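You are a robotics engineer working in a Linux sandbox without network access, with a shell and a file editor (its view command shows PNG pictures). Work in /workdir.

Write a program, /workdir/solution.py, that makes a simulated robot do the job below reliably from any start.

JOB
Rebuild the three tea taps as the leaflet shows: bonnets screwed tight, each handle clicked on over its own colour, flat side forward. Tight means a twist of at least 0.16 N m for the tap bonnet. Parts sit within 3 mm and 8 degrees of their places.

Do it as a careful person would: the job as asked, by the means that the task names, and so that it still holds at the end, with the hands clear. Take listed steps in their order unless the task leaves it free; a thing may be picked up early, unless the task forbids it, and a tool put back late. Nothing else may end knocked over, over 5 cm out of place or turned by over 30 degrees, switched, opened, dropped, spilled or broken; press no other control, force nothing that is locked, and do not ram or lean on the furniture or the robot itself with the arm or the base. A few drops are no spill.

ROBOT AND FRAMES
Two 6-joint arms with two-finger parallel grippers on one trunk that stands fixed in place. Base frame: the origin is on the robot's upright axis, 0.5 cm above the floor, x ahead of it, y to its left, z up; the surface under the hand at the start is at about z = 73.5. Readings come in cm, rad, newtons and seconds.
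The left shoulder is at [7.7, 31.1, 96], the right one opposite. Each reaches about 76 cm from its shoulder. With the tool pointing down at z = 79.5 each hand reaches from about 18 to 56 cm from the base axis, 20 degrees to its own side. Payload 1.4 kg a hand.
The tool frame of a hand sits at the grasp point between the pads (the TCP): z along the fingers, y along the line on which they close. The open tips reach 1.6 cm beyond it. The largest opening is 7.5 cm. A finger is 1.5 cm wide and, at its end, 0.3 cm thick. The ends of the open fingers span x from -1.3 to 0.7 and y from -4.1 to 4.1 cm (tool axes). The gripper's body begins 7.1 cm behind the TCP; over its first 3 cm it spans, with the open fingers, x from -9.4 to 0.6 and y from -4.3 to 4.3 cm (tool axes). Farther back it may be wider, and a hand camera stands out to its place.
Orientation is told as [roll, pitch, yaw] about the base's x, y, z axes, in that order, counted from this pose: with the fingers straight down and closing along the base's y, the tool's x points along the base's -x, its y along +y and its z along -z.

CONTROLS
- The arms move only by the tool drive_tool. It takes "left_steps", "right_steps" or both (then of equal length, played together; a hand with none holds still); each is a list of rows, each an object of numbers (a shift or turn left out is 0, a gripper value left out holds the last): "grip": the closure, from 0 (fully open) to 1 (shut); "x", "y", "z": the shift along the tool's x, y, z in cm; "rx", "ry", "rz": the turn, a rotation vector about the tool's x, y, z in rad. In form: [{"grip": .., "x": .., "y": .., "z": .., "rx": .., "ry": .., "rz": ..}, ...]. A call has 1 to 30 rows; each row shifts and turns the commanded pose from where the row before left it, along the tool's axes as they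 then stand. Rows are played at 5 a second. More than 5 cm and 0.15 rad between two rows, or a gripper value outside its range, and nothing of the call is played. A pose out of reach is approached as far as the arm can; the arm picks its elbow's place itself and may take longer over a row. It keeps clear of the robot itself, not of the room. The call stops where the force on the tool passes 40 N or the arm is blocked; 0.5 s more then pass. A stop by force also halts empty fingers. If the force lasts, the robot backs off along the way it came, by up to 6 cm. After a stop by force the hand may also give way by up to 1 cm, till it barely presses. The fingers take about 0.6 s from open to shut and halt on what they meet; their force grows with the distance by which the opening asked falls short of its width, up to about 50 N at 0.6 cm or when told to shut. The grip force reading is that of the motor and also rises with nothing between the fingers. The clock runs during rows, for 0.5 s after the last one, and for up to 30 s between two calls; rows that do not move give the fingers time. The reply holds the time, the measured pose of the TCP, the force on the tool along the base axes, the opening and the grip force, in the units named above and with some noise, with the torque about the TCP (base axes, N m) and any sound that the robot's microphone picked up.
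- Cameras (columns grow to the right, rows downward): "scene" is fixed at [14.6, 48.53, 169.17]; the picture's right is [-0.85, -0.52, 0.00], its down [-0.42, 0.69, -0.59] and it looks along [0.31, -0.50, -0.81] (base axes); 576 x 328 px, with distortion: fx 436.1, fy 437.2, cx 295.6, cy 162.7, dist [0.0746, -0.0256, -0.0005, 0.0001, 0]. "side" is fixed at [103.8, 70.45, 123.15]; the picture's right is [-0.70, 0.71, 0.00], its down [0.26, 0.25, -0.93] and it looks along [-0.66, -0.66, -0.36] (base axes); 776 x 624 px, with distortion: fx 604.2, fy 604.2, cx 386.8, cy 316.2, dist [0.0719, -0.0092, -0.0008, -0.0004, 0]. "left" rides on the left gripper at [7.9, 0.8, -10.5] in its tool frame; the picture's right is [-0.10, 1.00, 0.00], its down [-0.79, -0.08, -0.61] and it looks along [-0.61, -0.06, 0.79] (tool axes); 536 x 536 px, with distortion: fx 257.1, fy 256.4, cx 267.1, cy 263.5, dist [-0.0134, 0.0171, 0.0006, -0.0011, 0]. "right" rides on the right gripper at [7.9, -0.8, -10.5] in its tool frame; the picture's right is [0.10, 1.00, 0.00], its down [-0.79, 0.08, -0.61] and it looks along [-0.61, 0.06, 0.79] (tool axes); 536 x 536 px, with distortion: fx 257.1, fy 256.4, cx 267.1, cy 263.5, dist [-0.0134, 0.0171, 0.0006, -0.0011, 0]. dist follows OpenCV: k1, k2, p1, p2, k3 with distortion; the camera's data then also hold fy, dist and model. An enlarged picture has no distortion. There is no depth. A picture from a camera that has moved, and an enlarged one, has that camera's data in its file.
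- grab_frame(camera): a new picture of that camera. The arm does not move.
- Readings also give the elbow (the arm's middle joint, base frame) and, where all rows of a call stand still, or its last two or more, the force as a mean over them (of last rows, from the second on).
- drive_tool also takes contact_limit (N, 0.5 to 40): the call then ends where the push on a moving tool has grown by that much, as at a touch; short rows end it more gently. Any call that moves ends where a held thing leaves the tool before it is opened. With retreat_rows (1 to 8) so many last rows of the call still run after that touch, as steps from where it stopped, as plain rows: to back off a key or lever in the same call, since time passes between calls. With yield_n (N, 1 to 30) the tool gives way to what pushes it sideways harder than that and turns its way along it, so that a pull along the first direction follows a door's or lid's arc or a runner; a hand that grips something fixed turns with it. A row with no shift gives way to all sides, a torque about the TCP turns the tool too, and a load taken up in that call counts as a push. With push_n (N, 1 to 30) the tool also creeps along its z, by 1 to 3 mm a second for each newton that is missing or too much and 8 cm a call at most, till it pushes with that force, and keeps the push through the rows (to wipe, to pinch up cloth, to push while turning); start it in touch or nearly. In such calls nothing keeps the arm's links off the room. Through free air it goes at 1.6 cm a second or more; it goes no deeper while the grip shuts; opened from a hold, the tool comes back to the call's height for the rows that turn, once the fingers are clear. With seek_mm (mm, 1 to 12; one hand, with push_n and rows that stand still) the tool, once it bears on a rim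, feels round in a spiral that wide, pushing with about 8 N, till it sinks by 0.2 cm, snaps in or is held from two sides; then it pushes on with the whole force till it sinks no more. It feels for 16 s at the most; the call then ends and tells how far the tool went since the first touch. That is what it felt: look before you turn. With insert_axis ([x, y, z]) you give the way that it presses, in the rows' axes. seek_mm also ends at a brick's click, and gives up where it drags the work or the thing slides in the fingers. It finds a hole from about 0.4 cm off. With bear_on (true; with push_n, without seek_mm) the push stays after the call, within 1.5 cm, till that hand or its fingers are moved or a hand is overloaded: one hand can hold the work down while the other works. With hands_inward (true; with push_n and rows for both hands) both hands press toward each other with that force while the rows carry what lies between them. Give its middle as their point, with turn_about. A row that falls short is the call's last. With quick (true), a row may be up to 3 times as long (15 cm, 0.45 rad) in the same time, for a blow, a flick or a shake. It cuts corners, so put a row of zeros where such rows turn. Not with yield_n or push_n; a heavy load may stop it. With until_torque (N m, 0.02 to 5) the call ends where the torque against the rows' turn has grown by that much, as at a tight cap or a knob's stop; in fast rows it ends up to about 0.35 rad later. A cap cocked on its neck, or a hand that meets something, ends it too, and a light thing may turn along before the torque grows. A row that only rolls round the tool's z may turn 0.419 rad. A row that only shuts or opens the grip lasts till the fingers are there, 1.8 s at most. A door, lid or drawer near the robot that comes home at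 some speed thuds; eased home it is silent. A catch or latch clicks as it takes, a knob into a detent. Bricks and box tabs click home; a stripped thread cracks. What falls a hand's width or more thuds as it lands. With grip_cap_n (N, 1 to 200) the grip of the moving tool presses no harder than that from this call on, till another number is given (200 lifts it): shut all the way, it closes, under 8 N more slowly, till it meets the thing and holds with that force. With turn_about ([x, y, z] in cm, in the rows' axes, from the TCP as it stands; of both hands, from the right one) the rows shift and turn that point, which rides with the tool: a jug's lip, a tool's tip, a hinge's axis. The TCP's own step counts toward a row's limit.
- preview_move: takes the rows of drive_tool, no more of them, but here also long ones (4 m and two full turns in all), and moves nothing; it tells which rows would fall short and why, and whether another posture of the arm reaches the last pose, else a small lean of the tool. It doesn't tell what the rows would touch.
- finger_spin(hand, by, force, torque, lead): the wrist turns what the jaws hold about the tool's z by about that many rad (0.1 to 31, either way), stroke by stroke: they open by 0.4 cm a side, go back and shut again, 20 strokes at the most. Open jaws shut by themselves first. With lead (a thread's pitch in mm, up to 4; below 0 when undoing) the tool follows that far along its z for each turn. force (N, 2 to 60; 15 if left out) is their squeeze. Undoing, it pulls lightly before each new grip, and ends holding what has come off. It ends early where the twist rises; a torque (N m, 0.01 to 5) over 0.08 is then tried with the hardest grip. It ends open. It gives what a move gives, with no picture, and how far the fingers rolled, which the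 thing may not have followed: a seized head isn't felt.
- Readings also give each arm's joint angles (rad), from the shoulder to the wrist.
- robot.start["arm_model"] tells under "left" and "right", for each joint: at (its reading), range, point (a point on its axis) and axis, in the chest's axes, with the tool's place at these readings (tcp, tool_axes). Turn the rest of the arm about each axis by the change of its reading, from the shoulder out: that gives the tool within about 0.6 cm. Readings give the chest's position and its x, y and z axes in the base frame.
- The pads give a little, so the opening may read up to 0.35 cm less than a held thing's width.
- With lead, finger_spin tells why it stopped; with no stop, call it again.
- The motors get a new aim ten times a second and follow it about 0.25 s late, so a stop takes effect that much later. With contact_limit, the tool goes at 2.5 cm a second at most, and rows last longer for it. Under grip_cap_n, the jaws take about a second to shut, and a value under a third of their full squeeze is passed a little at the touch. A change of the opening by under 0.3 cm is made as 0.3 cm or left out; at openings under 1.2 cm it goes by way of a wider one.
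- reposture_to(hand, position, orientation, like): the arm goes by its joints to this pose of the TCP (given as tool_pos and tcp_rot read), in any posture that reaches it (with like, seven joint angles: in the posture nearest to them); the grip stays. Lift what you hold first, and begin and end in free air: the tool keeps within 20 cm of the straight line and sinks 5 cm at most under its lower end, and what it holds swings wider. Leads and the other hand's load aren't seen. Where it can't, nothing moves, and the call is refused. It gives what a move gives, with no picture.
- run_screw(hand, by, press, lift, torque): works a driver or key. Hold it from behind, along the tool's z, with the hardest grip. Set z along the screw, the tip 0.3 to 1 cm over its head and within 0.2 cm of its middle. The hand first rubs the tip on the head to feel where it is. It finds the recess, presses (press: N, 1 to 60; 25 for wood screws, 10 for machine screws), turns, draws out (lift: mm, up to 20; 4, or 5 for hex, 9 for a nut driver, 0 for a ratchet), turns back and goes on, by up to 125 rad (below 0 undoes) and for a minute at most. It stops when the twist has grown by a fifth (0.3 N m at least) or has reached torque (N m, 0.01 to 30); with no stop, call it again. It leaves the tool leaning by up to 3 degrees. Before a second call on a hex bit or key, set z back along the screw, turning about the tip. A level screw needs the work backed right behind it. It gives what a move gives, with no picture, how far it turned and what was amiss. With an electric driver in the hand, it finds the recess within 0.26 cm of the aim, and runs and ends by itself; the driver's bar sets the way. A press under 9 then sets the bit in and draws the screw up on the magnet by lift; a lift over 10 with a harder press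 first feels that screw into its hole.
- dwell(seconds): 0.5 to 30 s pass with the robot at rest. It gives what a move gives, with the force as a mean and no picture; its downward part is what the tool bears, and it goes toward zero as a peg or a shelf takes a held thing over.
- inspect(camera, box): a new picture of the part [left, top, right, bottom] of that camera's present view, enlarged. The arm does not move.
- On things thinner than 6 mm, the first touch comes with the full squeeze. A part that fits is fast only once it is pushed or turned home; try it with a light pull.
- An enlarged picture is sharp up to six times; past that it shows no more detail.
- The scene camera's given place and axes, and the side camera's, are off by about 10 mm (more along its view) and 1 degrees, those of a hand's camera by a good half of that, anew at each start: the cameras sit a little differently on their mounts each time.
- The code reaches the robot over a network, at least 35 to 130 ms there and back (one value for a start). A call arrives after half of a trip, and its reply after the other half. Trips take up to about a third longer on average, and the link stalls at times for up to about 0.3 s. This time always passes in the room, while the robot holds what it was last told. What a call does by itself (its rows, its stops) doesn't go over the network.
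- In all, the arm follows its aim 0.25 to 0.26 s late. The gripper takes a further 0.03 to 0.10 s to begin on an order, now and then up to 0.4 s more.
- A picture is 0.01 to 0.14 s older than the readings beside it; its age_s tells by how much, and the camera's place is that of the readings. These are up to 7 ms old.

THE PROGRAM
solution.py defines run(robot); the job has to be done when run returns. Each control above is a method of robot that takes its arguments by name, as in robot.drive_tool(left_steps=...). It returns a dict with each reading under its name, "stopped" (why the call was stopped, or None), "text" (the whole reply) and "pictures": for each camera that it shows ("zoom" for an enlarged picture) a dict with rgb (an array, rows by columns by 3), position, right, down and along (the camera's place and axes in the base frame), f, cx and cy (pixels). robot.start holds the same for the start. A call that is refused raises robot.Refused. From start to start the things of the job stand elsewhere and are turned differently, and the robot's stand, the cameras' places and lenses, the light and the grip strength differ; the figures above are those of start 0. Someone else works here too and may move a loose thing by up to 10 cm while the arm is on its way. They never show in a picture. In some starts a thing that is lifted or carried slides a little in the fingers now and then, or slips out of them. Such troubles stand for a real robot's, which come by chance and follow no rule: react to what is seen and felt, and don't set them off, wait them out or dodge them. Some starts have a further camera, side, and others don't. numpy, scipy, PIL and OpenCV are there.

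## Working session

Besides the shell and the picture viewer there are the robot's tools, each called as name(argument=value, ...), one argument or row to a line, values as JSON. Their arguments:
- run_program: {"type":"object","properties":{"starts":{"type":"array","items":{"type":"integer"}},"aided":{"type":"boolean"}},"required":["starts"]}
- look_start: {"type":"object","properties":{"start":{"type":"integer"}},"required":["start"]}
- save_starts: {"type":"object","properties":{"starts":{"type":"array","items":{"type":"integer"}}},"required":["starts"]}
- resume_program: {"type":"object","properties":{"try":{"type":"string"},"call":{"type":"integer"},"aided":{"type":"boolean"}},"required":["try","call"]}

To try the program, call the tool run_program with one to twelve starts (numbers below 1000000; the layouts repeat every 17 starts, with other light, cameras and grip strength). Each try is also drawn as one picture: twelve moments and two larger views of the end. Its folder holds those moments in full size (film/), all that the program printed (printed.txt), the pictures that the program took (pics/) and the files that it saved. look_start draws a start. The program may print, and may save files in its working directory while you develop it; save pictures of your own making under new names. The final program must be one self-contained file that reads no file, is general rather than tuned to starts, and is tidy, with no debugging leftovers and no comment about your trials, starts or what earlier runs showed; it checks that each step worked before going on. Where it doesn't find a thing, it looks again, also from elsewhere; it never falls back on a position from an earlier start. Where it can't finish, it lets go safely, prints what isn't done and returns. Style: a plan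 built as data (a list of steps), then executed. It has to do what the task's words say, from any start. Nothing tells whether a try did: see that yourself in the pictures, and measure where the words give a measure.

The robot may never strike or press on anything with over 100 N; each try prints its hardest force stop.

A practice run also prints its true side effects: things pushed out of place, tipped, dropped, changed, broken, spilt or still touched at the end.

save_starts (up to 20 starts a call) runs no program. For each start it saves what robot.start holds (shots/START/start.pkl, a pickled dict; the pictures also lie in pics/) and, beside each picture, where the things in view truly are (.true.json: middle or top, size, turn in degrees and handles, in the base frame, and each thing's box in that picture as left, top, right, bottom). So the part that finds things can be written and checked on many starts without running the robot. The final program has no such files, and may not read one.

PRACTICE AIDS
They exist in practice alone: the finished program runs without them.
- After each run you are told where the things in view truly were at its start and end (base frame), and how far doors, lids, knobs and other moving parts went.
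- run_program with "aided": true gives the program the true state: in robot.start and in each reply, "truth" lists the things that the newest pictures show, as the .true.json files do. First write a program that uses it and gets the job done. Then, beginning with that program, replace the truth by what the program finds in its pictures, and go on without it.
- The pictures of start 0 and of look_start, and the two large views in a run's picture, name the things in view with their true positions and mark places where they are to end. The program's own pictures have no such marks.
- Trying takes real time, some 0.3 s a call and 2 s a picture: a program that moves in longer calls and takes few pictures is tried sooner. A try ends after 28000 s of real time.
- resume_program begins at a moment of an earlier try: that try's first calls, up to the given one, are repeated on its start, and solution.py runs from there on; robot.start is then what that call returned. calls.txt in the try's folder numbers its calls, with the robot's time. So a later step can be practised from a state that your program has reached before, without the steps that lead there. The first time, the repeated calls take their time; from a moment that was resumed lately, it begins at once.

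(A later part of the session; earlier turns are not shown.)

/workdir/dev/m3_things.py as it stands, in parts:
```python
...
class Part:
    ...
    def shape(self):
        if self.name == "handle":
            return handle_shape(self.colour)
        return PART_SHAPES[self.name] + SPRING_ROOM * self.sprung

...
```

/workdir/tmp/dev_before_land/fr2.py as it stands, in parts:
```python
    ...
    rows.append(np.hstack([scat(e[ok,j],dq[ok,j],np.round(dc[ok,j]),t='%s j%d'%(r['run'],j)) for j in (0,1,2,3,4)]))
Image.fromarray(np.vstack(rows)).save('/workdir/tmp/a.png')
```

```bash
cd /workdir; cat dev/m7_work.py
```

```text
from m6_hand import *  #dev

# ---------------------------------------------------------------- handling parts

TILTS = np.arange(-177, 180, 5) * DEG
SPINS = np.arange(-180, 180, 10) * DEG
FEELING = ((0, 0), (0, 0), (-0.13, 0), (0.13, 0), (0, 0.13), (0, -0.13), (-0.27, 0), (0.27, 0))
RUN_UP = 1.4
STROKE = 90 * DEG
TIGHT_READING = 0.34
HARDEST_PUSH = 30


@functools.cache
def grips_on(kind):
    """Poses of the tool in a part's frame, in a table. Its rows: by the part's sides at each tilt, then by its
    ends. Its columns: turned about the part's axis."""
    holds = [(kind.hold if abs(tilt) < 135 * DEG else kind.size[2] / 2, tool_rotation(0, tilt)) for tilt in TILTS]
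    holds += [(min(kind.size[2] / 2, 0.7 * kind.hold), turn((side * np.pi / 2, 0, 0))) for side in (1, -1)]
    return np.array([[flat_pose(0, 0, z, spin) @ pose(-rotation @ PAD, rotation) for spin in SPINS]
                     for z, rotation in holds])


def in_tap(tap, z, yaw=0.0):
    return flat_pose(0, TAPS[tap], z, yaw)


def cheapest(costs):
    return np.unravel_index(costs.argmin(), costs.shape)


class Hand(SeeingArm):
    """Takes, fits, screws and presses parts."""

    def take(self, reply):
        super().take(reply)
        for sound in re.findall("snap|pop", str(reply.get("heard"))) if self.held else ():
            self.held.fast = sound == "snap" and self.held.name == "handle"

    def play(self, aims, opening=None, **options):
        super().play(aims, opening, **options)
        if self.held and opening is None:
            if self.stopped:
                self.take(self.robot.dwell(seconds=1))
            if self.opening < 0.7 * self.held.width(inv(self.held.at)) - 0.15:
                self.lose(self.held, "slipped out of the fingers")

    def mark_lost(self, part):
        """Notes that a part is lost, and where in the stand's frame it was last."""
        part.on, part.at, part.tap = None, inv(self.places["stand"]) @ self.where(part), None

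    def lose(self, part, how):
        self.mark_lost(part)
        raise Trouble(f"the {part.name} {how}")

    def grip_costs(self, part, spin=0.0):
        """How awkward each grip is on a part, once turned by spin. A handle is taken by its flats, edges or ends."""
        grips, at = grips_on(part.kind), self.where(part) @ flat_pose(0, 0, 0, spin)
        usable = abs(grips[..., :3, 1]).max(-1) > (0.999 if part.name == "handle" else 0)
        costs = np.full(usable.shape, np.inf)
        costs[usable] = self.costs(part, at, grips[usable], least_gap=-0.35)
        return costs

    def rise_under(self, part, tap):
        """How far a stem's seat is raised by a plug that stands proud in the tap."""
        plugs = [other for other in self.parts if (part.name, other.name, other.tap) == ("stem", "plug", tap)]
        return sum(plug.rise for plug in plugs if plug.proud)

    def tap_costs(self, part, tap, grips, yaws=SPINS):
        """A table, by grip and the part's yaw, of how awkward it is to put a part in a tap."""
        height = part.kind.lowest + self.rise_under(part, tap) + 0.15 * (part is self.held)
        seats = self.places["stand"] @ [in_tap(tap, height, yaw) for yaw in yaws]
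        askew = 0.5 * wrap(np.array(yaws), np.pi) ** 2 if part.name == "handle" else 0
        straight = part.kind.clear + 0.9 - part.kind.lowest
        return self.costs(part, seats, grips[..., None, :, :], straight=straight) + askew

    def must_see(self, name):
        """Looks at the stand or a board; if need be from farther back, and then returns."""
        if not self.look(name):
            here = inv(self.places[name]) @ self.tool
            x, y, z = self.tool[:3, 3]
            self.travel(pose((max(x - 9, 32), y, z + 4), tool_rotation(wrap(yaw_of(self.tool)) / 2, 15 * DEG)))
            if not (self.look(name) or self.find(name, self.picture())):
                raise Trouble(f"the {name} is not in sight")
            self.travel(self.places[name] @ here)

    def servo(self, name, goal, point=PAD, within=0.1):
        """Takes the tool to a pose given in the frame of the stand or a board, and checks by looking."""
        for _ in range(3):
            self.settle(self.places[name] @ goal, point, within)
            self.look(name)
            say('   servo miss', carry(self.places[name] @ goal, point) - carry(self.tool, point))  #dev
            if self.misses(self.places[name] @ goal, point) < 1.4 * within:
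                break

    def lower(self, goal, force):
        """Sinks to goal in short steps. Where it sticks, it aims lower, and only then pushes ever harder, up to
        force (N): in free air a push would throw the tool aside. It stops where it skids. Gives the last push."""
        lead = push = 0
        for _ in range(50):
            left = (self.tool - goal)[2, 3]
            if left < 0.08 or push > force:
                break
            self.follow([raised(goal, max(left - 0.3, 0) - lead)], push=push)
            say('      lower', len(LOG) - 1, push, carry(self.tool, PAD) - carry(goal, PAD), self.force, self.opening, lead)  #dev
            if left - (self.tool - goal)[2, 3] > 0.1:
                lead, push = 0, max(push - 1, 0)
            elif norm((carry(self.tool, PAD) - carry(goal, PAD))[:2]) > 0.5:
                break
            elif push or lead > 0.3:
                lead, push = 0, push + 2
            else:
                lead += 0.2
        return push

    def bear(self, goal, push):
        """Pushes down with this force, at the height where the tool is, over goal."""
        self.follow([raised(goal, (self.tool - goal)[2, 3])], push=push)
        say('      push', len(LOG) - 1, push, carry(self.tool, PAD) - carry(goal, PAD), self.force, self.opening)  #dev

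    def see_resting(self, part):
        """Measures a part that lies loose, or in its tap, where it may have sunk or tipped."""
        if not part.tap:
            doubt = ((0.5, 0.5, 0.3), 0.08) if part.stray else ((0.15, 0.15, 0.03), (0.005, 0.005, 0.05))
            nearby = [pose(turn(UP * way)[0]) @ part.at for way in SPINS[::6]]
            return self.examine(part, spread(*doubt, pose(part.middle, part.at[:3, :3].T)), nearby * part.stray)
        kind = part.kind
        sunk = [in_tap(part.tap, z, yaw_of(part.at)) for z in np.arange(kind.seat, kind.entered + 0.5, 0.55)]
        tipped = [in_tap(part.tap, min(kind.entered, 9.3) + lean / 2) @ pose(rotation=turn(lean * turn(UP * way)[0]))
                  for lean, step in ((0.2, 4), (0.45, 3), (0.7, 2), (0.95, 2)) for way in SPINS[::step]
                  if part.name not in ("handle", "spring")]
        return self.examine(part, spread((0.05, 0.05, 0.3), (0.03, 0.03, 0.15)), sunk + tipped)

    def see_tap(self, tap):
        """Measures the parts that show in a tap, from the top down. Past a held part only the first shows."""
        inside = [part for part in reversed(self.parts) if part.tap == tap]
        self.must_see("stand")
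        for part in inside:
            if part.fast and part.name != "handle":
                break
            if not self.see_resting(part):
                self.mark_lost(part)
            if part.tap: say('   NOW', part.at[:3, 3] - (0, TAPS[tap], 0), int(lean_of(part.at) / DEG), int(yaw_of(part.at) / DEG))  #dev
            if part.tap and (part.name != "spring" or self.held):
                break
        if not all(part.tap for part in inside):
            raise Trouble(f"a part did not stay in the {tap} tap")

    def see_held(self):
        """Measures the held part, which may have swung or slid between the pads."""
        part = self.held
        doubt = spread(0.05, (0.015, 0.06, 0.015), inv(part.at) @ pose(PAD)) * (1 + 8 * part.stray)
        doubt += spread((0, 0, 0.2), 0)
        swung = [about(PAD, turn((0, swing, 0))) @ part.at for swing in (-0.44, -0.22, 0.22, 0.44)]
        return self.examine(part, doubt, [*swung, inv(self.tool) @ raised(self.where(part), -0.7)])

    def check_grip(self, tap, yaw):
        """Measures the held part and checks that the fingers can still bring it into the tap at this yaw."""
        self.see_held()
        if np.isinf(self.tap_costs(self.held, tap, inv(self.held.at), [yaw])).all():
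            raise Trouble(f"the {self.held.name} has moved in the fingers")

    def come_over(self, part, grip):
        """Brings the open fingers to just above a part and measures where it is."""
        top = corners_of(placed(part.shape, part.at))[:, 2].max() - carry(part.at @ grip, PAD)[2] + 0.8
        for _ in range(2):
            self.travel(raised(self.where(part) @ grip, top + 3), part.gape(grip))
            (self.look if part.stray else self.must_see)(part.on)
            if self.misses(raised(self.where(part) @ grip, top + 3), PAD) < 2.5:
                break
        self.servo(part.on, raised(part.at @ grip, top + 0.7), within=0.2)
        if not self.see_resting(part):
            self.lose(part, "is not where it was")
        if self.misses(raised(self.where(part) @ grip, top + 0.7), PAD) > 1.4:
            raise Trouble(f"the {part.name} needs another grip")

    def close_on(self, part, grip):
        """Brings the fingers down round a part and shuts them. A spring in their way is slid back along its stem."""
        self.settle(raised(self.where(part) @ grip, (self.tool - self.where(part) @ grip)[2, 3]), PAD, 0.35)
        self.go(raised(self.where(part) @ grip, 0.1), step=0.6, learn=0.3)
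        if part.stray:
            self.settle(self.where(part) @ grip, PAD, 0.14)
        else:
            self.servo(part.on, part.at @ grip)
        self.relax()
        self.grip(0, part.kind.squeeze)
        say('   closed', len(LOG) - 1, self.opening, carry(self.tool, PAD) - carry(self.where(part) @ grip, PAD))  #dev
        if abs(self.opening - part.width(grip)) > 0.45:
            if part.sprung and self.opening > part.width(grip):
                self.go(pose(-1.6 * self.where(part)[:3, 2]) @ self.tool, step=0.3)
            self.grip(part.gape(grip))
            raise Trouble(f"the fingers missed the {part.name}")

    def take_hold(self, part, grip):
        self.come_over(part, grip)
        self.close_on(part, grip)
        part.on, part.at = self.side, inv(self.tool) @ self.where(part)
        part.at[1, 3] -= carry(part.at @ grip, PAD)[1]

    def pick(self, part, grip):
        """Lifts a part slowly till it is clear, and with it what sits on it in its tap."""
        height = max(3, part.kind.clear + 1.3 - part.at[2, 3]) if part.tap else 3
        self.take_hold(part, grip)
        for other in self.parts[self.parts.index(part) + 1:]:
            if part.tap and other.tap == part.tap:
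                self.mark_lost(other)
        part.tap, part.fast = None, False
        self.go(raised(self.tool, height), step=0.5)

    def let_go(self, ground, tap=None):
        """Opens the fingers and lifts them clear of the part."""
        part = self.held
        at = inv(self.places[ground]) @ self.where(part)
        self.grip(part.gape(inv(part.at)))
        part.on, part.at, part.tap, part.stray = ground, at, tap, not tap
        self.go(raised(self.tool, 3.5), step=0.7, learn=0.3)

    def leave_in(self, tap):
        self.look("stand")
        self.let_go("stand", tap)
        self.see_tap(tap)

    def insert(self, tap):
        """Lowers the held part lightly into a tap or over its stem, feeling round if it does not go.
        Gives the pose in the stand's frame at which it would be seated."""
        part, kind, rise = self.held, self.held.kind, self.rise_under(self.held, tap)
        spin = self.tap_costs(part, tap, inv(part.at)).argmin()

        def goal(z):
            return in_tap(tap, z + rise, SPINS[spin]) @ inv(part.at)

        self.travel(self.places["stand"] @ goal(kind.clear + 3))
        for tries, (ahead, aside) in enumerate(FEELING):
            if part.name == "stem" and tries < 3:
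                self.must_see("stand")
            else:
                self.see_tap(tap)
            if self.adrift or not all(other.sits for other in self.parts if other.tap == tap):
                break
            self.check_grip(tap, SPINS[spin])
            nudge = pose(turn(UP * yaw_of(goal(0))) @ (ahead, aside, 0))
            self.servo("stand", nudge @ goal(kind.clear + RUN_UP), part.at[:3, 3], 0.15)
            self.go(self.places["stand"] @ nudge @ goal(kind.clear + RUN_UP - 0.5), step=0.3)
            self.look("stand")
            self.check_grip(tap, SPINS[spin])
            stand = self.places["stand"] @ nudge
            self.steer(stand @ goal(kind.entered - 0.15), part.at[:3, 3])
            if kind.push:
                self.lower(stand @ goal(kind.entered - 0.4), kind.push)
            say('   LOWERED', ahead, aside, (self.tool - stand @ goal(0))[2, 3] + rise)  #dev
            self.see_held()
            at = inv(stand) @ self.where(part)
            if part.would_sit(tap, raised(at, -rise)):
                return pose(nudge[:3, 3] / 2) @ in_tap(tap, kind.seat, SPINS[spin])
            self.go(raised(self.tool, kind.clear + rise + 3 - at[2, 3]), step=0.5)
        raise Trouble(f"the {part.name} does not go into the {tap} tap")

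    def sway(self, stem):
        """How far (cm) the tip of a stem is pushed off the axis of its tap."""
        upright, tip = self.places["stand"] @ in_tap(stem.tap, stem.kind.seat), 4 * UP
        view = self.picture(carry(upright, [tip, -tip / 3]))
        neck = placed(tap_shape(stem.tap), pose(-UP * stem.kind.seat))
        upright = locate(neck, upright, spread(0.08, 0.003), self.sight(view, "stand"), 6).pose
        seen = locate(stem.shape, upright, spread(0.02, 0.04), self.sight(view, stem), 12).pose
        note_fit(self.parts.index(stem), Fit(seen, 1, 0))  #dev
        shift, ray = carry(seen, tip) - carry(upright, tip), unit(carry(seen, tip) - self.camera[:3, 3])
        unseen = np.clip(1 + ray[2] / 0.4, 0, 0.8)
        say('      SWAY', len(LOG) - 1, shift @ turn(UP * yaw_of(self.tool)), unseen, true_near(stem, seen))  #dev
        return (shift - unseen * (shift @ ray) * ray) * (1, 1, 0)

    def ease_down(self, seat, stem):
        """Sets the held spring lightly and square on the stem's flange, clear of its shaft. If the spring drops or
        the stem rocks when the fingers open, both may jump out of the tap."""
        def goal(height):
            return self.places["stand"] @ raised(seat, height) @ inv(spring.at)

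        def miss():
            return carry(self.where(spring), spring.middle) - carry(self.places["stand"] @ seat, spring.middle)

        spring = self.held
        for slack in np.linspace(1, 2.2, 12):
            self.look("stand")
            for height in (0.3, 0.15, 0.02, -0.08):
                if self.steer(goal(height), carry(spring.at, spring.middle), touch=1.5):
                    break
            square = norm(miss()[:2]) < 0.075 * slack and lean_of(self.where(spring)) < 0.8 * slack * DEG
            say('      ease', height, miss(), lean_of(self.where(spring)) / DEG, self.force[2])  #dev
            self.check_grip(stem.tap, yaw_of(seat))
            if square and miss()[2] < 0.05 * slack:
                sway = self.sway(stem)
                if norm(sway) < 0.1 * slack and lean_of(self.where(spring)) < 2 * slack * DEG:
                    return
                seat = pose(-0.3 * sway @ self.places["stand"][:3, :3]) @ seat
            for height in (1.6, 1.1):
                self.go(goal(height), step=0.3, learn=0.25)
        raise Trouble("the spring does not settle on its stem")

    def press_home(self, plug):
        """Pushes a plug down with the held stem, at last somewhat harder than that took, and notes how far it went."""
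        seat = self.insert(plug.tap)
        goal = self.places["stand"] @ seat @ inv(self.held.at)
        push = self.lower(goal, HARDEST_PUSH)
        for more in (4, 7, 9):
            self.bear(goal, min(push + more, HARDEST_PUSH))
        self.bear(goal, 3)
        self.look("stand")
        lowest = inv(self.places["stand"]) @ self.tool
        self.go(raised(self.tool, 5), step=0.5)
        self.see_held()
        plug.at = in_tap(plug.tap, (lowest @ self.held.at)[2, 3] - plug.kind.size[2])
        say('   PRESSED', plug.at[2, 3])  #dev

    def screw_stroke(self, part, readings):
        """Turns the gripped bonnet clockwise, in short steps once the torque rises. Adds to the readings of the
        torque (N m) about its axis and tells whether it has come tight."""
        axis, first, turned = carry(self.places["stand"], (0, TAPS[part.tap], 0)), self.tool, 0.0
        while turned < STROKE - 0.01:
            step = (5 if max(readings[-3:]) > 0.15 else 15) * DEG
            angles = turned + np.linspace(0, min(step, STROKE - turned), 4)[1:]
            start, turned = raised(first, (self.tool - first)[2, 3]), angles[-1]
            poses = [about(axis, turn(-UP * angle)) @ start for angle in angles]
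            self.follow(poses, push=3)
            readings.append((self.torque + np.cross(self.tool[:3, 3] - axis, self.force) / 100)[2])
            say('      tw', len(LOG) - 1, turned / DEG, 'lag', wrap(yaw_of(self.tool) - yaw_of(poses[-1])) / DEG, 'tz', readings[-1], carry(self.tool, PAD) - carry(poses[-1], PAD), self.force, self.opening)  #dev
            if readings[-2] > TIGHT_READING - 0.1 and readings[-1] > TIGHT_READING:
                return True
            if self.stopped or self.misses(poses[-1], PAD) > 0.7:
                break
        return False

    def screw(self, part, grip):
        """Screws a bonnet down, stroke by stroke. Tells whether it has come tight."""
        readings = [0.0]
        self.come_over(part, grip)
        for _ in range(14):
            part.at = in_tap(part.tap, part.at[2, 3])
            say('   STROKE', part.at[2, 3])  #dev
            self.close_on(part, grip)
            first = self.tool
            tight = self.screw_stroke(part, readings)
            self.relax()
            self.grip(part.gape(grip) + 0.4)
            if tight or self.adrift:
                break
            back = np.linspace(wrap(yaw_of(self.tool) - yaw_of(first)), 0, 14)
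            self.follow([self.where(part) @ flat_pose(0, 0, 0.2, angle) @ grip for angle in back])
            self.examine(part, spread((0.05, 0.05, 0.3), 0.03))
        self.go(raised(self.tool, 3.5), step=0.7)
        return tight

    def click_on(self, part, grip):
        """Turns a handle on its stem till its flat side is forward, and presses till it clicks."""
        self.take_hold(part, grip)
        for _ in range(4):
            self.look("stand")
            at = inv(self.places["stand"]) @ self.where(part)
            askew = wrap(yaw_of(at), np.pi)
            goal = self.places["stand"] @ in_tap(part.tap, at[2, 3], yaw_of(at) - askew) @ inv(part.at)
            say('   askew', askew / DEG, lean_of(at) / DEG, at[:3, 3])  #dev
            if abs(askew) < 2 * DEG and lean_of(at) < 2 * DEG:
                break
            left = np.linspace(askew, 0, 2 + int(abs(askew) / (4 * DEG)))[1:]
            self.follow([about((goal @ part.at)[:3, 3], turn(UP * angle)) @ goal for angle in left], push=1)
        for push in range(6, HARDEST_PUSH + 1, 2):
            if part.fast or (goal - self.tool)[2, 3] > 0.9:
                break
            self.bear(goal, push)
        self.bear(goal, 3)
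        self.relax()
        self.let_go("stand", part.tap)
        part.at = in_tap(part.tap, part.kind.seat, yaw_of(part.at))
        self.see_tap(part.tap)

    def back_off(self):
        """Frees the hand after a step that did not work."""
        self.relax()
        if not self.held:
            self.grip(min(self.opening + 1, FULL_OPENING))
        self.go(raised(self.tool, np.clip(TABLE_HEIGHT + 24 - self.tool[2, 3], 0, 5)), step=0.7)

    def park(self):
        if self.tool[0, 3] > 28 or self.tool[1, 3] * self.outward < 35 or self.tool[2, 3] < 94:
            self.stand_at(26, 38, 97, 0, 10)
```

```bash
cd /workdir; cat dev/m9_job.py; cat dev/m8_stray.py
```

```text
from m8_stray import *  #dev

# ---------------------------------------------------------------- the job

Step = namedtuple("Step", "action part tap")
PLAN = [
    Step("survey", None, None),
    *(Step("fit", "plug", tap) for tap in reversed(TAPS)),
    *(Step("seat", "plug", tap) for tap in TAPS),
    *(Step("fit", "stem", tap) for tap in reversed(TAPS)),
    *(Step("fit", "spring", tap) for tap in reversed(TAPS)),
    *(Step(action, "bonnet", tap) for tap in TAPS for action in ("fit", "tighten")),
    *(Step(action, "handle", tap) for tap in TAPS for action in ("fit", "click")),
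]
ATTEMPTS = 6
# Searching: tiles along a side, how far (cm) the camera stands aside, and the margin that a fit has to have.
SWEEPS = ((3, 0, 0.1), (3, 14, 0.08), (9, -12, 0.14))
CALIBRATION_POSES = ((32, 25, 96, 0, -5), (34, 30, 92, 0, -15), (30, 20, 94, -20, -10))
SURVEY_POSES = ((34, 18, 98, 0, 25), (38, 26, 100, 0, 20), (36, 8, 100, -10, 20),
                (42, 20, 96, 0, 20), (30, 30, 102, 0, 15))


class Job:
    def __init__(self, robot):
        self.robot = robot
        self.parts = [Part(name, kind.board, pose((kind.column, y, BOARD_TOP[kind.board])))
                      for name, kind in KINDS.items() for y in BOARD_ROWS]
        self.hands = [Retriever(robot, side, self.parts) for side in ("left", "right")]

    def use(self, hand):
        for other in self.hands:
            if other is not hand:
                other.park()
        return hand

    def free_hands(self):
        """The empty hands. If there is none, one lays its part down."""
        if all(hand.held for hand in self.hands):
            self.use(self.hands[0]).lay_down(TAPS)
        return [hand for hand in self.hands if not hand.held]

    def easiest(self, parts, costs_of, limit=np.inf):
        """The hand, part and grip with the least cost, or None if that is not under the limit."""
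        costs, hand, part = min(((costs_of(hand, part), hand, part) for hand in self.free_hands() for part in parts),
                                key=lambda option: option[0].min())
        say('   EASIEST', hand.side, self.parts.index(part), cheapest(costs)[0] * 5 - 177, cheapest(costs)[1] * 10 - 180, costs.min())  #dev
        if costs.min() < limit:
            return self.use(hand), part, grips_on(part.kind)[cheapest(costs)]

    def part_in(self, name, tap):
        return next((part for part in self.parts if (part.name, part.tap) == (name, tap)), None)

    def survey(self, *_):
        """Finds the cameras' mounts, the stand, the boards and the handles' colours."""
        for hand, board in zip(self.hands, BOARD_TOP):
            for spot in CALIBRATION_POSES:
                hand.stand_at(*spot, FULL_OPENING)
                if hand.calibrate():
                    break
            else:
                raise Trouble(f"the {hand.side} camera does not show its fingers")
            missing = [board, "stand"]
            for spot in SURVEY_POSES:
                self.use(hand).stand_at(*spot, 0)
                view = hand.picture()
                missing = [name for name in missing if not hand.find(name, view)]
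                if not missing:
                    break
            else:
                raise Trouble(f"the {missing[0]} is not found")
        for hand, other in itertools.permutations(self.hands):
            for name, at in list(other.places.items()):
                hand.places.setdefault(name, hand.places["stand"] @ inv(other.places["stand"]) @ at)
        if not any(self.read_colours(self.hands[1], spot) for spot in SURVEY_POSES):
            raise Trouble("the handles' colours can't be told")

    def read_colours(self, hand, spot):
        """Tells the handles apart by the colours that they show from this spot, if these leave no doubt."""
        hand.stand_at(*spot, FULL_OPENING)
        hand.look("peg board")
        handles = [part for part in self.parts if part.name == "handle"]
        spots = [(0, y, z) for y in (-0.7, 0, 0.7) for z in np.linspace(1, 6, 8)]
        seen = hand.colours(np.vstack([carry(hand.where(part), spots) for part in handles]))
        seen = unit(seen.reshape(len(handles), -1, 3).sum(1))
        match, order = max(((seen * unit([TINTS[colour] for colour in order])).sum(), order)
                           for order in itertools.permutations(TAPS))
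        say('colours', order, match, seen.ravel())  #dev
        for part, colour in zip(handles, order):
            part.colour = colour if match > 0.85 * len(handles) else "any"
        return handles[0].colour != "any"

    def search(self, part, tap):
        """Looks for a lost part in the tap, then on the table ever farther round where it was last, and then
        again from other places. Tells whether it is found within reach."""
        def hand_over(place, aside):
            hand = max(self.free_hands(), key=lambda hand: hand.outward * carry(hand.places["stand"], place)[1])
            self.use(hand).peer_at(carry(hand.places["stand"], place), aside)
            return hand

        def in_the_tap():
            if self.part_in(part.name, tap):
                return False
            hand = hand_over((0, TAPS[tap], 0), 0)
            return hand.confirm(part, hand.places["stand"] @ in_tap(tap, part.kind.seat, yaw_of(part.at)), 0.06, tap)

        def on_the_table(count, aside, margin):
            for place in carry(last, part.middle) * (1, 1, 0) + square(TILE - 1, count):
                x, y, _ = carry(self.hands[0].places["stand"], place)
                if 16 < x < 76 and abs(y) < 58:
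                    hand = hand_over(place, aside)
                    fit = hand.scan(part, carry(hand.places["stand"], place))
                    if fit.support > part.kind.support + margin / 2 and hand.confirm(part, fit.pose, margin):
                        if any(np.isfinite(other.grip_costs(part)).any() for other in self.hands):
                            return True
                        part.on, part.at = None, last
            return False

        say('   SEARCH', part.name, part.at[:3, 3])  #dev
        last = part.at
        return in_the_tap() or any(on_the_table(*sweep) for sweep in SWEEPS)

    def spares(self, name, tap):
        """The part of this kind that is in the tap, or else those that could go there. Lost ones are sought first."""
        if inside := self.part_in(name, tap):
            return [inside]
        wanted = [part for part in self.parts if part.name == name and part.colour in ("any", tap)]
        for part in wanted:
            if not (part.on or part.missing):
                part.missing = not self.search(part, tap)
        spares = [part for part in wanted if part.tap == tap] or [part for part in wanted if part.on and not part.tap]
        if not spares:
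            raise Trouble(f"no {name} for the {tap} tap is to be found")
        return spares

    def fetch(self, name, tap, taps):
        """Gets a part for a tap into a hand, in a grip that is good for all these taps. Gives that hand."""
        for _ in range(5):
            spares = self.spares(name, tap)
            hand = next((hand for hand in self.hands if hand.held in spares), None) or self.take_up(spares, taps)
            if np.isfinite(hand.putting_costs(hand.held, taps, inv(hand.held.at))):
                return self.use(hand)
            self.use(hand).lay_down(taps)
        raise Trouble(f"the {name} can't be taken the right way up")

    def take_up(self, spares, taps):
        """Picks the part that is easiest to bring to the taps, straight or else by way of the table."""
        sample, grips = spares[0], grips_on(spares[0].kind)[:, :18:9]
        ways = ((lambda hand: np.tile(hand.putting_costs(sample, taps, grips).repeat(9, axis=1), 2), REGRIP_COST),
                (lambda hand: hand.detours(sample, taps)[2], np.inf))
        for costs_of, limit in ways:
            onward = {hand: costs_of(hand) for hand in self.hands}
            if choice := self.easiest(spares, lambda hand, part: hand.grip_costs(part) + onward[hand], limit):
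                hand, part, grip = choice
                hand.pick(part, grip)
                return hand
        for hand in self.hands:
            if hand.held:
                self.use(hand).lay_down(TAPS)
        raise Trouble(f"no hand can take the {sample.name}")

    def fit(self, name, tap):
        """Brings a part to its tap, or sets the one that is askew in it in afresh. A spring makes way for its stem."""
        if self.spares(name, tap)[0].sits:
            return
        if name == "stem" and self.part_in("spring", tap) and not self.part_in("stem", tap):
            self.fetch("spring", tap, [tap]).lay_down([tap])
        hand = self.fetch(name, tap, [tap])
        part, stem, seat = hand.held, self.part_in("stem", tap), hand.insert(tap)
        if name == "spring":
            stem.sprung = True
            hand.ease_down(seat, stem)
        else:
            hand.relax()
        hand.leave_in(tap)
        if not part.sits:
            raise Trouble(f"the {name} is askew in the {tap} tap")

    def seat(self, name, tap):
        """Pushes a plug down to the bottom of its tap, with a stem."""
        part = self.part_in(name, tap)
        if not part.fast:
            self.fetch("stem", tap, TAPS).press_home(part)
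            part.fast = not part.proud
        if not part.fast:
            raise Trouble(f"the plug sticks in the {tap} tap")

    def reach(self, part, costs_of):
        """The hand and grip that are best for working on a part in its tap."""
        if choice := self.easiest([part], costs_of):
            return choice[::2]
        raise Trouble(f"no hand reaches the {part.name} of the {part.tap} tap")

    def tighten(self, name, tap):
        def stroke_costs(hand, part):
            costs = hand.grip_costs(part)
            return np.max([np.roll(costs, k, axis=1) for k in range(round(STROKE / np.ptp(SPINS[:2])) + 1)], axis=0)

        part = self.part_in(name, tap)
        if not part.fast:
            part.at = in_tap(tap, part.at[2, 3])
            hand, grip = self.reach(part, stroke_costs)
            tight = hand.screw(part, grip)
            hand.see_tap(tap)
            part.fast = tight and not part.proud
            say('   TIGHT', tight)  #dev
        if not part.fast:
            raise Trouble(f"the bonnet of the {tap} tap is not tight")
        part.at = in_tap(tap, part.kind.seat)

    def click(self, name, tap):
        """Clicks a handle on. One that has clicked on askew is pulled off, to be fitted afresh."""
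        def turning_costs(hand, part):
            return hand.grip_costs(part) + hand.grip_costs(part, -wrap(yaw_of(part.at), np.pi))

        def done():
            return part.fast and abs(wrap(yaw_of(part.at), np.pi)) < 5 * DEG

        part = self.part_in(name, tap)
        if not done():
            hand, grip = self.reach(part, turning_costs)
            (hand.pick if part.fast else hand.click_on)(part, grip)
        if not done():
            raise Trouble(f"the {tap} handle is not clicked on straight")

    def carry_out(self, step):
        """Tries a step a few times, after making good what has come undone at its tap. Tells whether it worked."""
        steps = [other for other in PLAN[:PLAN.index(step) + 1] if other.tap == step.tap]
        for attempt in range(ATTEMPTS):
            note_step(self, step, attempt)  #dev
            try:
                for hand in self.hands if attempt else ():
                    hand.back_off()
                for other in steps:
                    getattr(self, other.action)(other.part, other.tap)
                return True
            except (Trouble, self.robot.Refused) as trouble:
                problem = trouble
                say('TROUBLE', len(LOG) - 1, problem)  #dev
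        print("Giving up on a step:", problem)
        self.clear_hands()
        return False

    def clear_hands(self):
        """Lays down what the hands hold and takes them away from the work."""
        for hand in self.hands * 2:
            with contextlib.suppress(Trouble, self.robot.Refused):
                hand.back_off()
                if hand.held:
                    self.use(hand).lay_down(TAPS)
                hand.park()


def run(robot):
    job, undone = Job(robot), []
    for step in PLAN:
        if dev_skip(job, step): continue  #dev
        if any(failed.tap in (None, step.tap) for failed in undone) or not job.carry_out(step):
            undone.append(step)
    job.clear_hands()
    for step in undone:
        print("Not done:", *filter(None, (step.action, step.tap, step.part)))
from m7_work import *  #dev

# ---------------------------------------------------------------- parts that were moved or have fallen

TILE = 12.0
FREE_SPOTS = ((32, 16), (33, 6), (28, 23))
# A part may be let go some steps of tilt off the way it is to lie.
TIPS = np.array([-6, -4, -2, 0, 2, 4, 6])
REGRIP_COST, TIP_COST = 2.0, 0.3


def square(step, count):
    """Offsets on a level square grid, the nearest first."""
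    line = step * (np.arange(count) - (count - 1) / 2)
    return np.array(sorted(itertools.product(line, line, [0]), key=norm))


class Retriever(Hand):
    """A hand that finds stray parts and lays them down anew till it can take them the right way up."""

    def on_ground(self, spots):
        """The spots, sunk to the table, a board or the stand's plate."""
        heights = np.zeros(len(spots))
        for name, at in self.places.items():
            slab, local = FIXTURE_SHAPES[name][0][0].corners(), carry(inv(at), spots)
            heights[((local > slab.min(0)) & (local < slab.max(0)))[:, :2].all(1)] = slab[:, 2].max()
        return np.c_[spots[:, :2], heights + self.places[self.nearest(spots[0])][2, 3]]

    def peer_at(self, spot, aside):
        """Holds the camera high over the near side of the table, with the spot between the open fingers."""
        x, y = np.clip(spot[0] - 4, 28, 41), np.clip(spot[1] * self.outward + aside, -4, 30)
        yaw = np.clip(np.arctan2(spot[1] * self.outward - y, spot[0] - x + 8) / DEG, -50, 50)
        self.stand_at(x, y, TABLE_HEIGHT + 21, yaw, np.clip(spot[0] - 55, 0, 15), FULL_OPENING)
        self.look(self.nearest(spot))

    def scan(self, part, spot):
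        """Searches a tile of the table round a spot for a lost part. Gives the best fit."""
        cells = [self.on_ground(spot + cell + square(TILE / 51, 17)) for cell in square(TILE / 3, 3)]
        radius = ball_round(part.shape[0][0])[1]
        sight = self.sight(self.picture(spot + square(TILE + radius, 2)))
        lying = [rest for rest in part.rests(SPINS[::2]) if abs(rest[2, 2]) < 0.9]
        standing = part.rests([0]) + [flat_pose(0, 0, 0, yaw) for yaw in SPINS[:18:3 if part.name == "handle" else 18]]
        slack = 0.11 * radius * sight.view.f / norm(spot - self.camera[:3, 3])
        guesses = sweep(part.shape, lying + standing, cells, sight, slack)
        gaps = distance_to(self.things(), np.array([carry(guess, part.middle) for guess in guesses]).reshape(-1, 3))
        fits = [Fit(None, 0.0, 0)]
        for guess in [guess for guess, gap in zip(guesses, gaps) if gap > 0.3][:20]:
            doubt = spread((0.4, 0.4, 0.15), (0.07, 0.07, 0.15), pose(part.middle, guess[:3, :3].T))
            fit = refine(part.shape, guess, doubt, sight, spacing=3)
            whole = len(edges_of(placed(part.shape, fit.pose), self.camera[:3, 3], 3 / sight.view.f))
            fits.append(fit._replace(support=fit.support * min(fit.count / whole + 0.3, 1)))
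        best = max(fits, key=lambda fit: fit.support); LOG[-1].update(scan=(self.parts.index(part), spot))  #dev
        if best.count: note_fit(self.parts.index(part), best); say('   SCAN', len(LOG) - 1, best.support, int(lean_of(best.pose) / DEG), true_near(part, best.pose).split(' d ')[-1])  #dev
        return max(fits, key=lambda fit: fit.support)

    def confirm(self, part, at, margin, tap=None):
        """Checks by an enlarged picture whether a lost part is at this pose, and notes it there if so."""
        last, part.on = part.at, self.nearest(at[:3, 3])
        part.at, part.tap, part.stray = inv(self.places[part.on]) @ at, tap, not tap
        if self.see_resting(part) <= margin:
            part.on, part.at, part.tap = None, last, None
        return bool(part.on)

    def putting_costs(self, part, taps, grips):
        """For each grip, how awkward it is to bring the part in it to the worst of these taps."""
        return 1.5 * np.max([self.tap_costs(part, tap, grips).min(-1) for tap in taps], axis=0)

    def detours(self, part, taps):
        """The poses in which the part can be laid on a free spot of the table, and the cost of getting it to
        the taps from each of them and from each row of grips."""
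        spots = self.on_ground(np.array([(x, y * self.outward, TABLE_HEIGHT) for x, y in FREE_SPOTS]))
        rests = pose(spots[distance_to(self.things(part), spots, 6.0).argmax()]) @ np.array(part.rests(SPINS[::3]))
        grips = grips_on(part.kind)[:, ::9]
        laying = self.costs(part, rests[:, None, None], grips)
        from_grips = self.putting_costs(part, taps, grips[:, :2])
        laying = np.minimum(laying[..., :2], laying[..., 2:])
        if part.name != "handle":
            laying[:] = laying.min(-1, keepdims=True)
        tipping, by_sides = laying.copy(), laying[:, :len(TILTS)]
        tipping[:, :len(TILTS)] = np.min([np.roll(by_sides, k, 1) + TIP_COST * abs(k) for k in TIPS], axis=0)
        for _ in range(4):
            from_rests = (laying + from_grips).min((1, 2))
            from_grips = np.minimum(from_grips, REGRIP_COST + (tipping + from_rests[:, None, None]).min(0))
        return rests, from_rests, np.tile(from_grips.repeat(9, axis=1), 2)

    def lay_down(self, taps):
        """Lays the held part on the table, in the way that is best for getting it to the taps."""
        part = self.held
        self.see_held()
        rests, onward, _ = self.detours(part, taps)
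        rests = rests[:, None] @ [flat_pose(0, 0, 0, spin) for spin in SPINS[::18 if part.name == "handle" else 1]]
        grips = inv(part.at) @ [about(PAD, turn((0, k * np.ptp(TILTS[:2]), 0))) for k in TIPS]
        costs = self.costs(part, raised(rests, 0.3)[:, :, None], grips)
        costs += np.minimum(onward, 99)[:, None, None] + TIP_COST * abs(TIPS)
        *rest, grip = cheapest(costs)
        say('   LAY', costs.min(), int(lean_of(rests[*rest]) / DEG), TIPS[grip])  #dev
        if np.isfinite(costs.min()):
            goal = rests[tuple(rest)] @ grips[grip]
        else:
            goal = pose(carry(rests[0, 0], part.middle) + UP * 1.5, tool_rotation(0, 0))
        lowest = corners_of(placed(part.shape, goal @ part.at))[:, 2].min() - self.on_ground(goal[None, :3, 3])[0, 2]
        self.travel(raised(goal, 1.5 - lowest))
        self.lower(raised(goal, -0.8 - lowest), part.kind.push)
        self.go(raised(self.tool, 0.05))
        self.let_go(self.nearest(goal[:3, 3]))
        if not self.see_resting(part):
            self.lose(part, "did not stay where it was laid")
```

```bash
cd /workdir; head -5 runs/048_start222/calls.txt; ls runs/048_start222/pics | wc -l; ls runs/048_start222/pics | head -80 | tr '\n' ' '; cat dev/v.py
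```

```text
1 0.8 s reposture_to
2 4.2 s drive_tool
3 4.3 s inspect
4 5.2 s reposture_to
5 9.8 s drive_tool
540
000_left.json 000_left.png 000_right.json 000_right.png 000_scene.json 000_scene.png 000_side.json 000_side.png 003_zoom.json 003_zoom.png 010_zoom.json 010_zoom.png 014_zoom.json 014_zoom.png 020_zoom.json 020_zoom.png 024_zoom.json 024_zoom.png 025_zoom.json 025_zoom.png 030_zoom.json 030_zoom.png 033_zoom.json 033_zoom.png 035_zoom.json 035_zoom.png 038_zoom.json 038_zoom.png 040_zoom.json 040_zoom.png 041_zoom.json 041_zoom.png 043_zoom.json 043_zoom.png 052_zoom.json 052_zoom.png 053_zoom.json 053_zoom.png 055_zoom.json 055_zoom.png 057_zoom.json 057_zoom.png 058_zoom.json 058_zoom.png 074_zoom.json 074_zoom.png 076_zoom.json 076_zoom.png 080_zoom.json 080_zoom.png 081_zoom.json 081_zoom.png 088_zoom.json 088_zoom.png 092_zoom.json 092_zoom.png 093_zoom.json 093_zoom.png 097_zoom.json 097_zoom.png 1010_zoom.json 1010_zoom.png 1013_zoom.json 1013_zoom.png 1026_zoom.json 1026_zoom.png 1028_zoom.json 1028_zoom.png 1042_zoom.json 1042_zoom.png 1044_zoom.json 1044_zoom.png 1057_zoom.json 1057_zoom.png 1061_zoom.json 1061_zoom.png 106_zoom.json 106_zoom.png 1071_zoom.json 1071_zoom.png """v.py run idx... [-h H] [-c cols] [-n]: pictures of a log with their fits"""
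import sys;sys.path.insert(0,'/workdir/dev')
from util import *
from m4_vision import *
def mkparts(e):
    P=[]
    for n,on,at,c in e['parts']:
        p=Part(n,on,at);p.colour=c;P.append(p)
    return P
def draw(e,plain=False):
    v=view(e);im=v.rgb.copy();tool=e['read']@e['skew'];cam=tool@e['mount'];P=mkparts(e)
    H=placed(hand_shape(round(e['w'],1)),tool)
    for what,at,sup in ([] if plain else e['fits']):
        sh=P[what].shape if isinstance(what,int) else FIXTURE_SHAPES[what]+[s for p in P if p.on==what for s in placed(p.shape,p.at)]
        overlay(v,sh,at,cam,H,im=im,spacing=7)
    if not plain: overlay(v,hand_shape(e['w']),tool,cam,col=(255,255,0),im=im,spacing=9)
    return im
if __name__=='__main__':
    a=sys.argv[1:];o={}
    for k in('-h','-c'):
        if k in a: i=a.index(k);o[k]=int(a[i+1]);del a[i:i+2]
    plain='-n' in a;a=[x for x in a if x!='-n']
    ims=[];lab=[]
    for x in a:
        if '_' in x: L=log(x);continue
        i=int(x)
        while L[i]['kind']!='pic': i+=1
        ims.append(draw(L[i],plain));lab.append(i)
    show(ims,cols=o.get('-c',4),labels=lab,h=o.get('-h',360))
```

View /workdir/runs/048_start222/film.png

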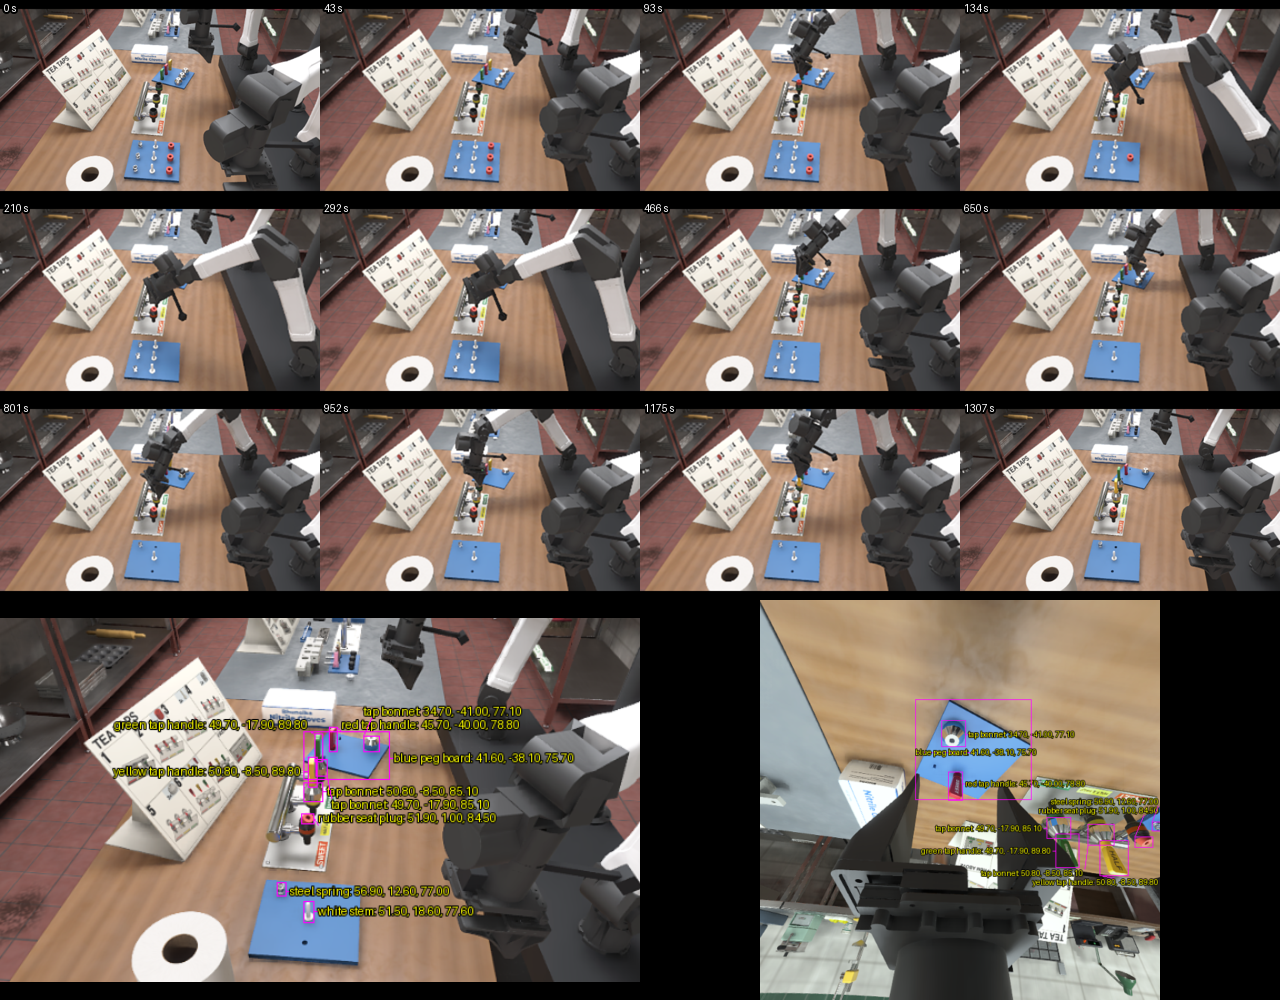

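```bash
cd /workdir; awk '$2>125 && $2<360 {printf "%s:%s:%s ", $1,$2,substr($4,1,3)}' runs/048_start222/calls.txt; cat > dev/z.py <<'E'
"""z.py RUN idx... : montage of a run's own zoom pictures"""
import sys,glob,cv2,numpy as np
run=glob.glob('/workdir/runs/'+sys.argv[1].replace('_','_start'))[0]
have=sorted(int(p.split('/')[-1].split('_')[0]) for p in glob.glob(run+'/pics/*_zoom.png'))
ims=[]
for x in sys.argv[2:]:
    i=min(h for h in have if h>=int(x))
    im=cv2.imread(f'{run}/pics/{i:03d}_zoom.png');s=300/max(im.shape[:2]);im=cv2.resize(im,None,fx=s,fy=s,interpolation=cv2.INTER_AREA)
    c=np.zeros((300,300,3),np.uint8);c[:im.shape[0],:im.shape[1]]=im[:300,:300]
    cv2.putText(c,str(i),(4,18),0,0.6,(0,255,255),2);ims.append(c)
while len(ims)%5: ims.append(np.zeros_like(ims[0]))
cv2.imwrite('/workdir/tmp/a.png',np.vstack([np.hstack(ims[i:i+5]) for i in range(0,len(ims),5)]))
E
```

```text
94:125.4:dri 95:125.5:ins 96:125.9:ins 97:127.0:dri 98:127.8:dri 99:128.6:dri 100:129.3:dri 101:130.1:dri 102:130.9:dri 103:131.7:dri 104:132.4:dri 105:133.2:dri 106:134.0:dri 107:134.8:dri 108:135.5:dri 109:135.6:ins 110:137.0:dri 111:137.1:ins 112:138.5:dri 113:140.3:dri 114:140.4:ins 115:140.9:ins 116:144.2:rep 117:148.6:dri 118:148.7:ins 119:150.2:dri 120:150.2:ins 121:150.6:ins 122:152.1:dri 123:152.1:ins 124:153.2:dri 125:155.0:dri 126:156.0:dwe 127:158.1:dri 128:159.1:rep 129:163.5:dri 130:163.6:ins 131:164.1:ins 132:165.4:dri 133:166.3:dri 134:166.4:ins 135:167.8:dri 136:167.8:ins 137:168.3:ins 138:169.3:dri 139:170.1:dri 140:170.9:dri 141:171.7:dri 142:172.4:dri 143:173.3:dri 144:174.2:dri 145:175.0:dri 146:175.8:dri 147:175.8:ins 148:176.9:dri 149:176.9:ins 150:178.3:dri 151:180.1:dri 152:180.2:ins 153:180.7:ins 154:196.2:dri 155:197.2:dri 156:199.3:dri 157:200.1:dri 158:201.1:dri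 159:201.9:dri 160:205.3:rep 161:209.5:dri 162:209.6:ins 163:211.2:dri 164:211.3:ins 165:211.8:ins 166:213.5:dri 167:214.4:dri 168:215.2:dri 169:215.2:ins 170:216.5:dri 171:218.6:dri 172:219.6:dwe 173:220.4:dri 174:221.2:dri 175:222.2:dri 176:224.3:dri 177:225.1:dri 178:226.1:dri 179:226.9:dri 180:230.7:rep 181:231.9:dri 182:231.9:ins 183:233.5:dri 184:233.6:ins 185:234.1:ins 186:235.8:dri 187:235.9:ins 188:237.2:dri 189:239.4:dri 190:240.5:dwe 191:241.5:dri 192:242.3:dri 193:243.2:dri 194:245.4:dri 195:246.2:dri 196:247.2:dri 197:247.9:dri 198:251.4:rep 199:252.6:dri 200:252.7:ins 201:254.3:dri 202:254.4:ins 203:254.9:ins 204:256.6:dri 205:256.6:ins 206:257.8:dri 207:259.9:dri 208:261.0:dwe 209:261.9:dri 210:262.7:dri 211:263.7:dri 212:265.9:dri 213:266.7:dri 214:267.6:dri 215:268.4:dri 216:271.9:rep 217:273.1:dri 218:273.2:ins 219:274.8:dri 220:274.8:ins 221:275.3:ins 222:277.0:dri 223:277.1:ins 224:278.3:dri 225:280.4:dri 226:281.4:dwe 227:282.4:dri 228:283.2:dri 229:284.0:dri 230:286.2:dri 231:286.9:dri 232:287.7:dri 233:288.5:dri 234:292.0:rep 235:293.2:dri 236:293.3:ins 237:294.9:dri 238:295.0:ins 239:295.5:ins 240:297.1:dri 241:297.2:ins 242:298.4:dri 243:300.5:dri 244:301.6:dwe 245:302.6:dri 246:303.3:dri 247:304.3:dri 248:306.5:dri 249:307.3:rep 250:312.5:dri 251:313.3:dri 252:314.1:dri 253:314.9:dri 254:315.6:dri 255:316.6:dri 256:317.4:dri 257:318.2:dri 258:318.9:dri 259:319.7:dri 260:327.4:rep 261:334.1:dri 262:334.1:ins 263:335.6:dri 264:335.7:ins 265:336.1:ins 266:338.1:dri 267:338.9:dri 268:339.7:dri 269:340.4:dri 270:341.2:dri 271:342.0:dri 272:342.8:dri 273:342.8:ins 274:344.0:dri 275:344.8:dri 276:344.9:ins 277:345.9:dri 278:347.3:dri 279:348.4:dwe 280:350.4:dri 281:351.5:rep 282:355.9:dri 283:356.0:ins 284:356.6:ins 285:358.1:dri 286:358.9:dri 287:359.7:dri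 
```

```bash
cd /workdir; python3 dev/z.py 048_222 95 96 109 111 115 121 123 131 137 147 149 153 165 169 185 187 203 205 239 241
```

```text
(no output)
```

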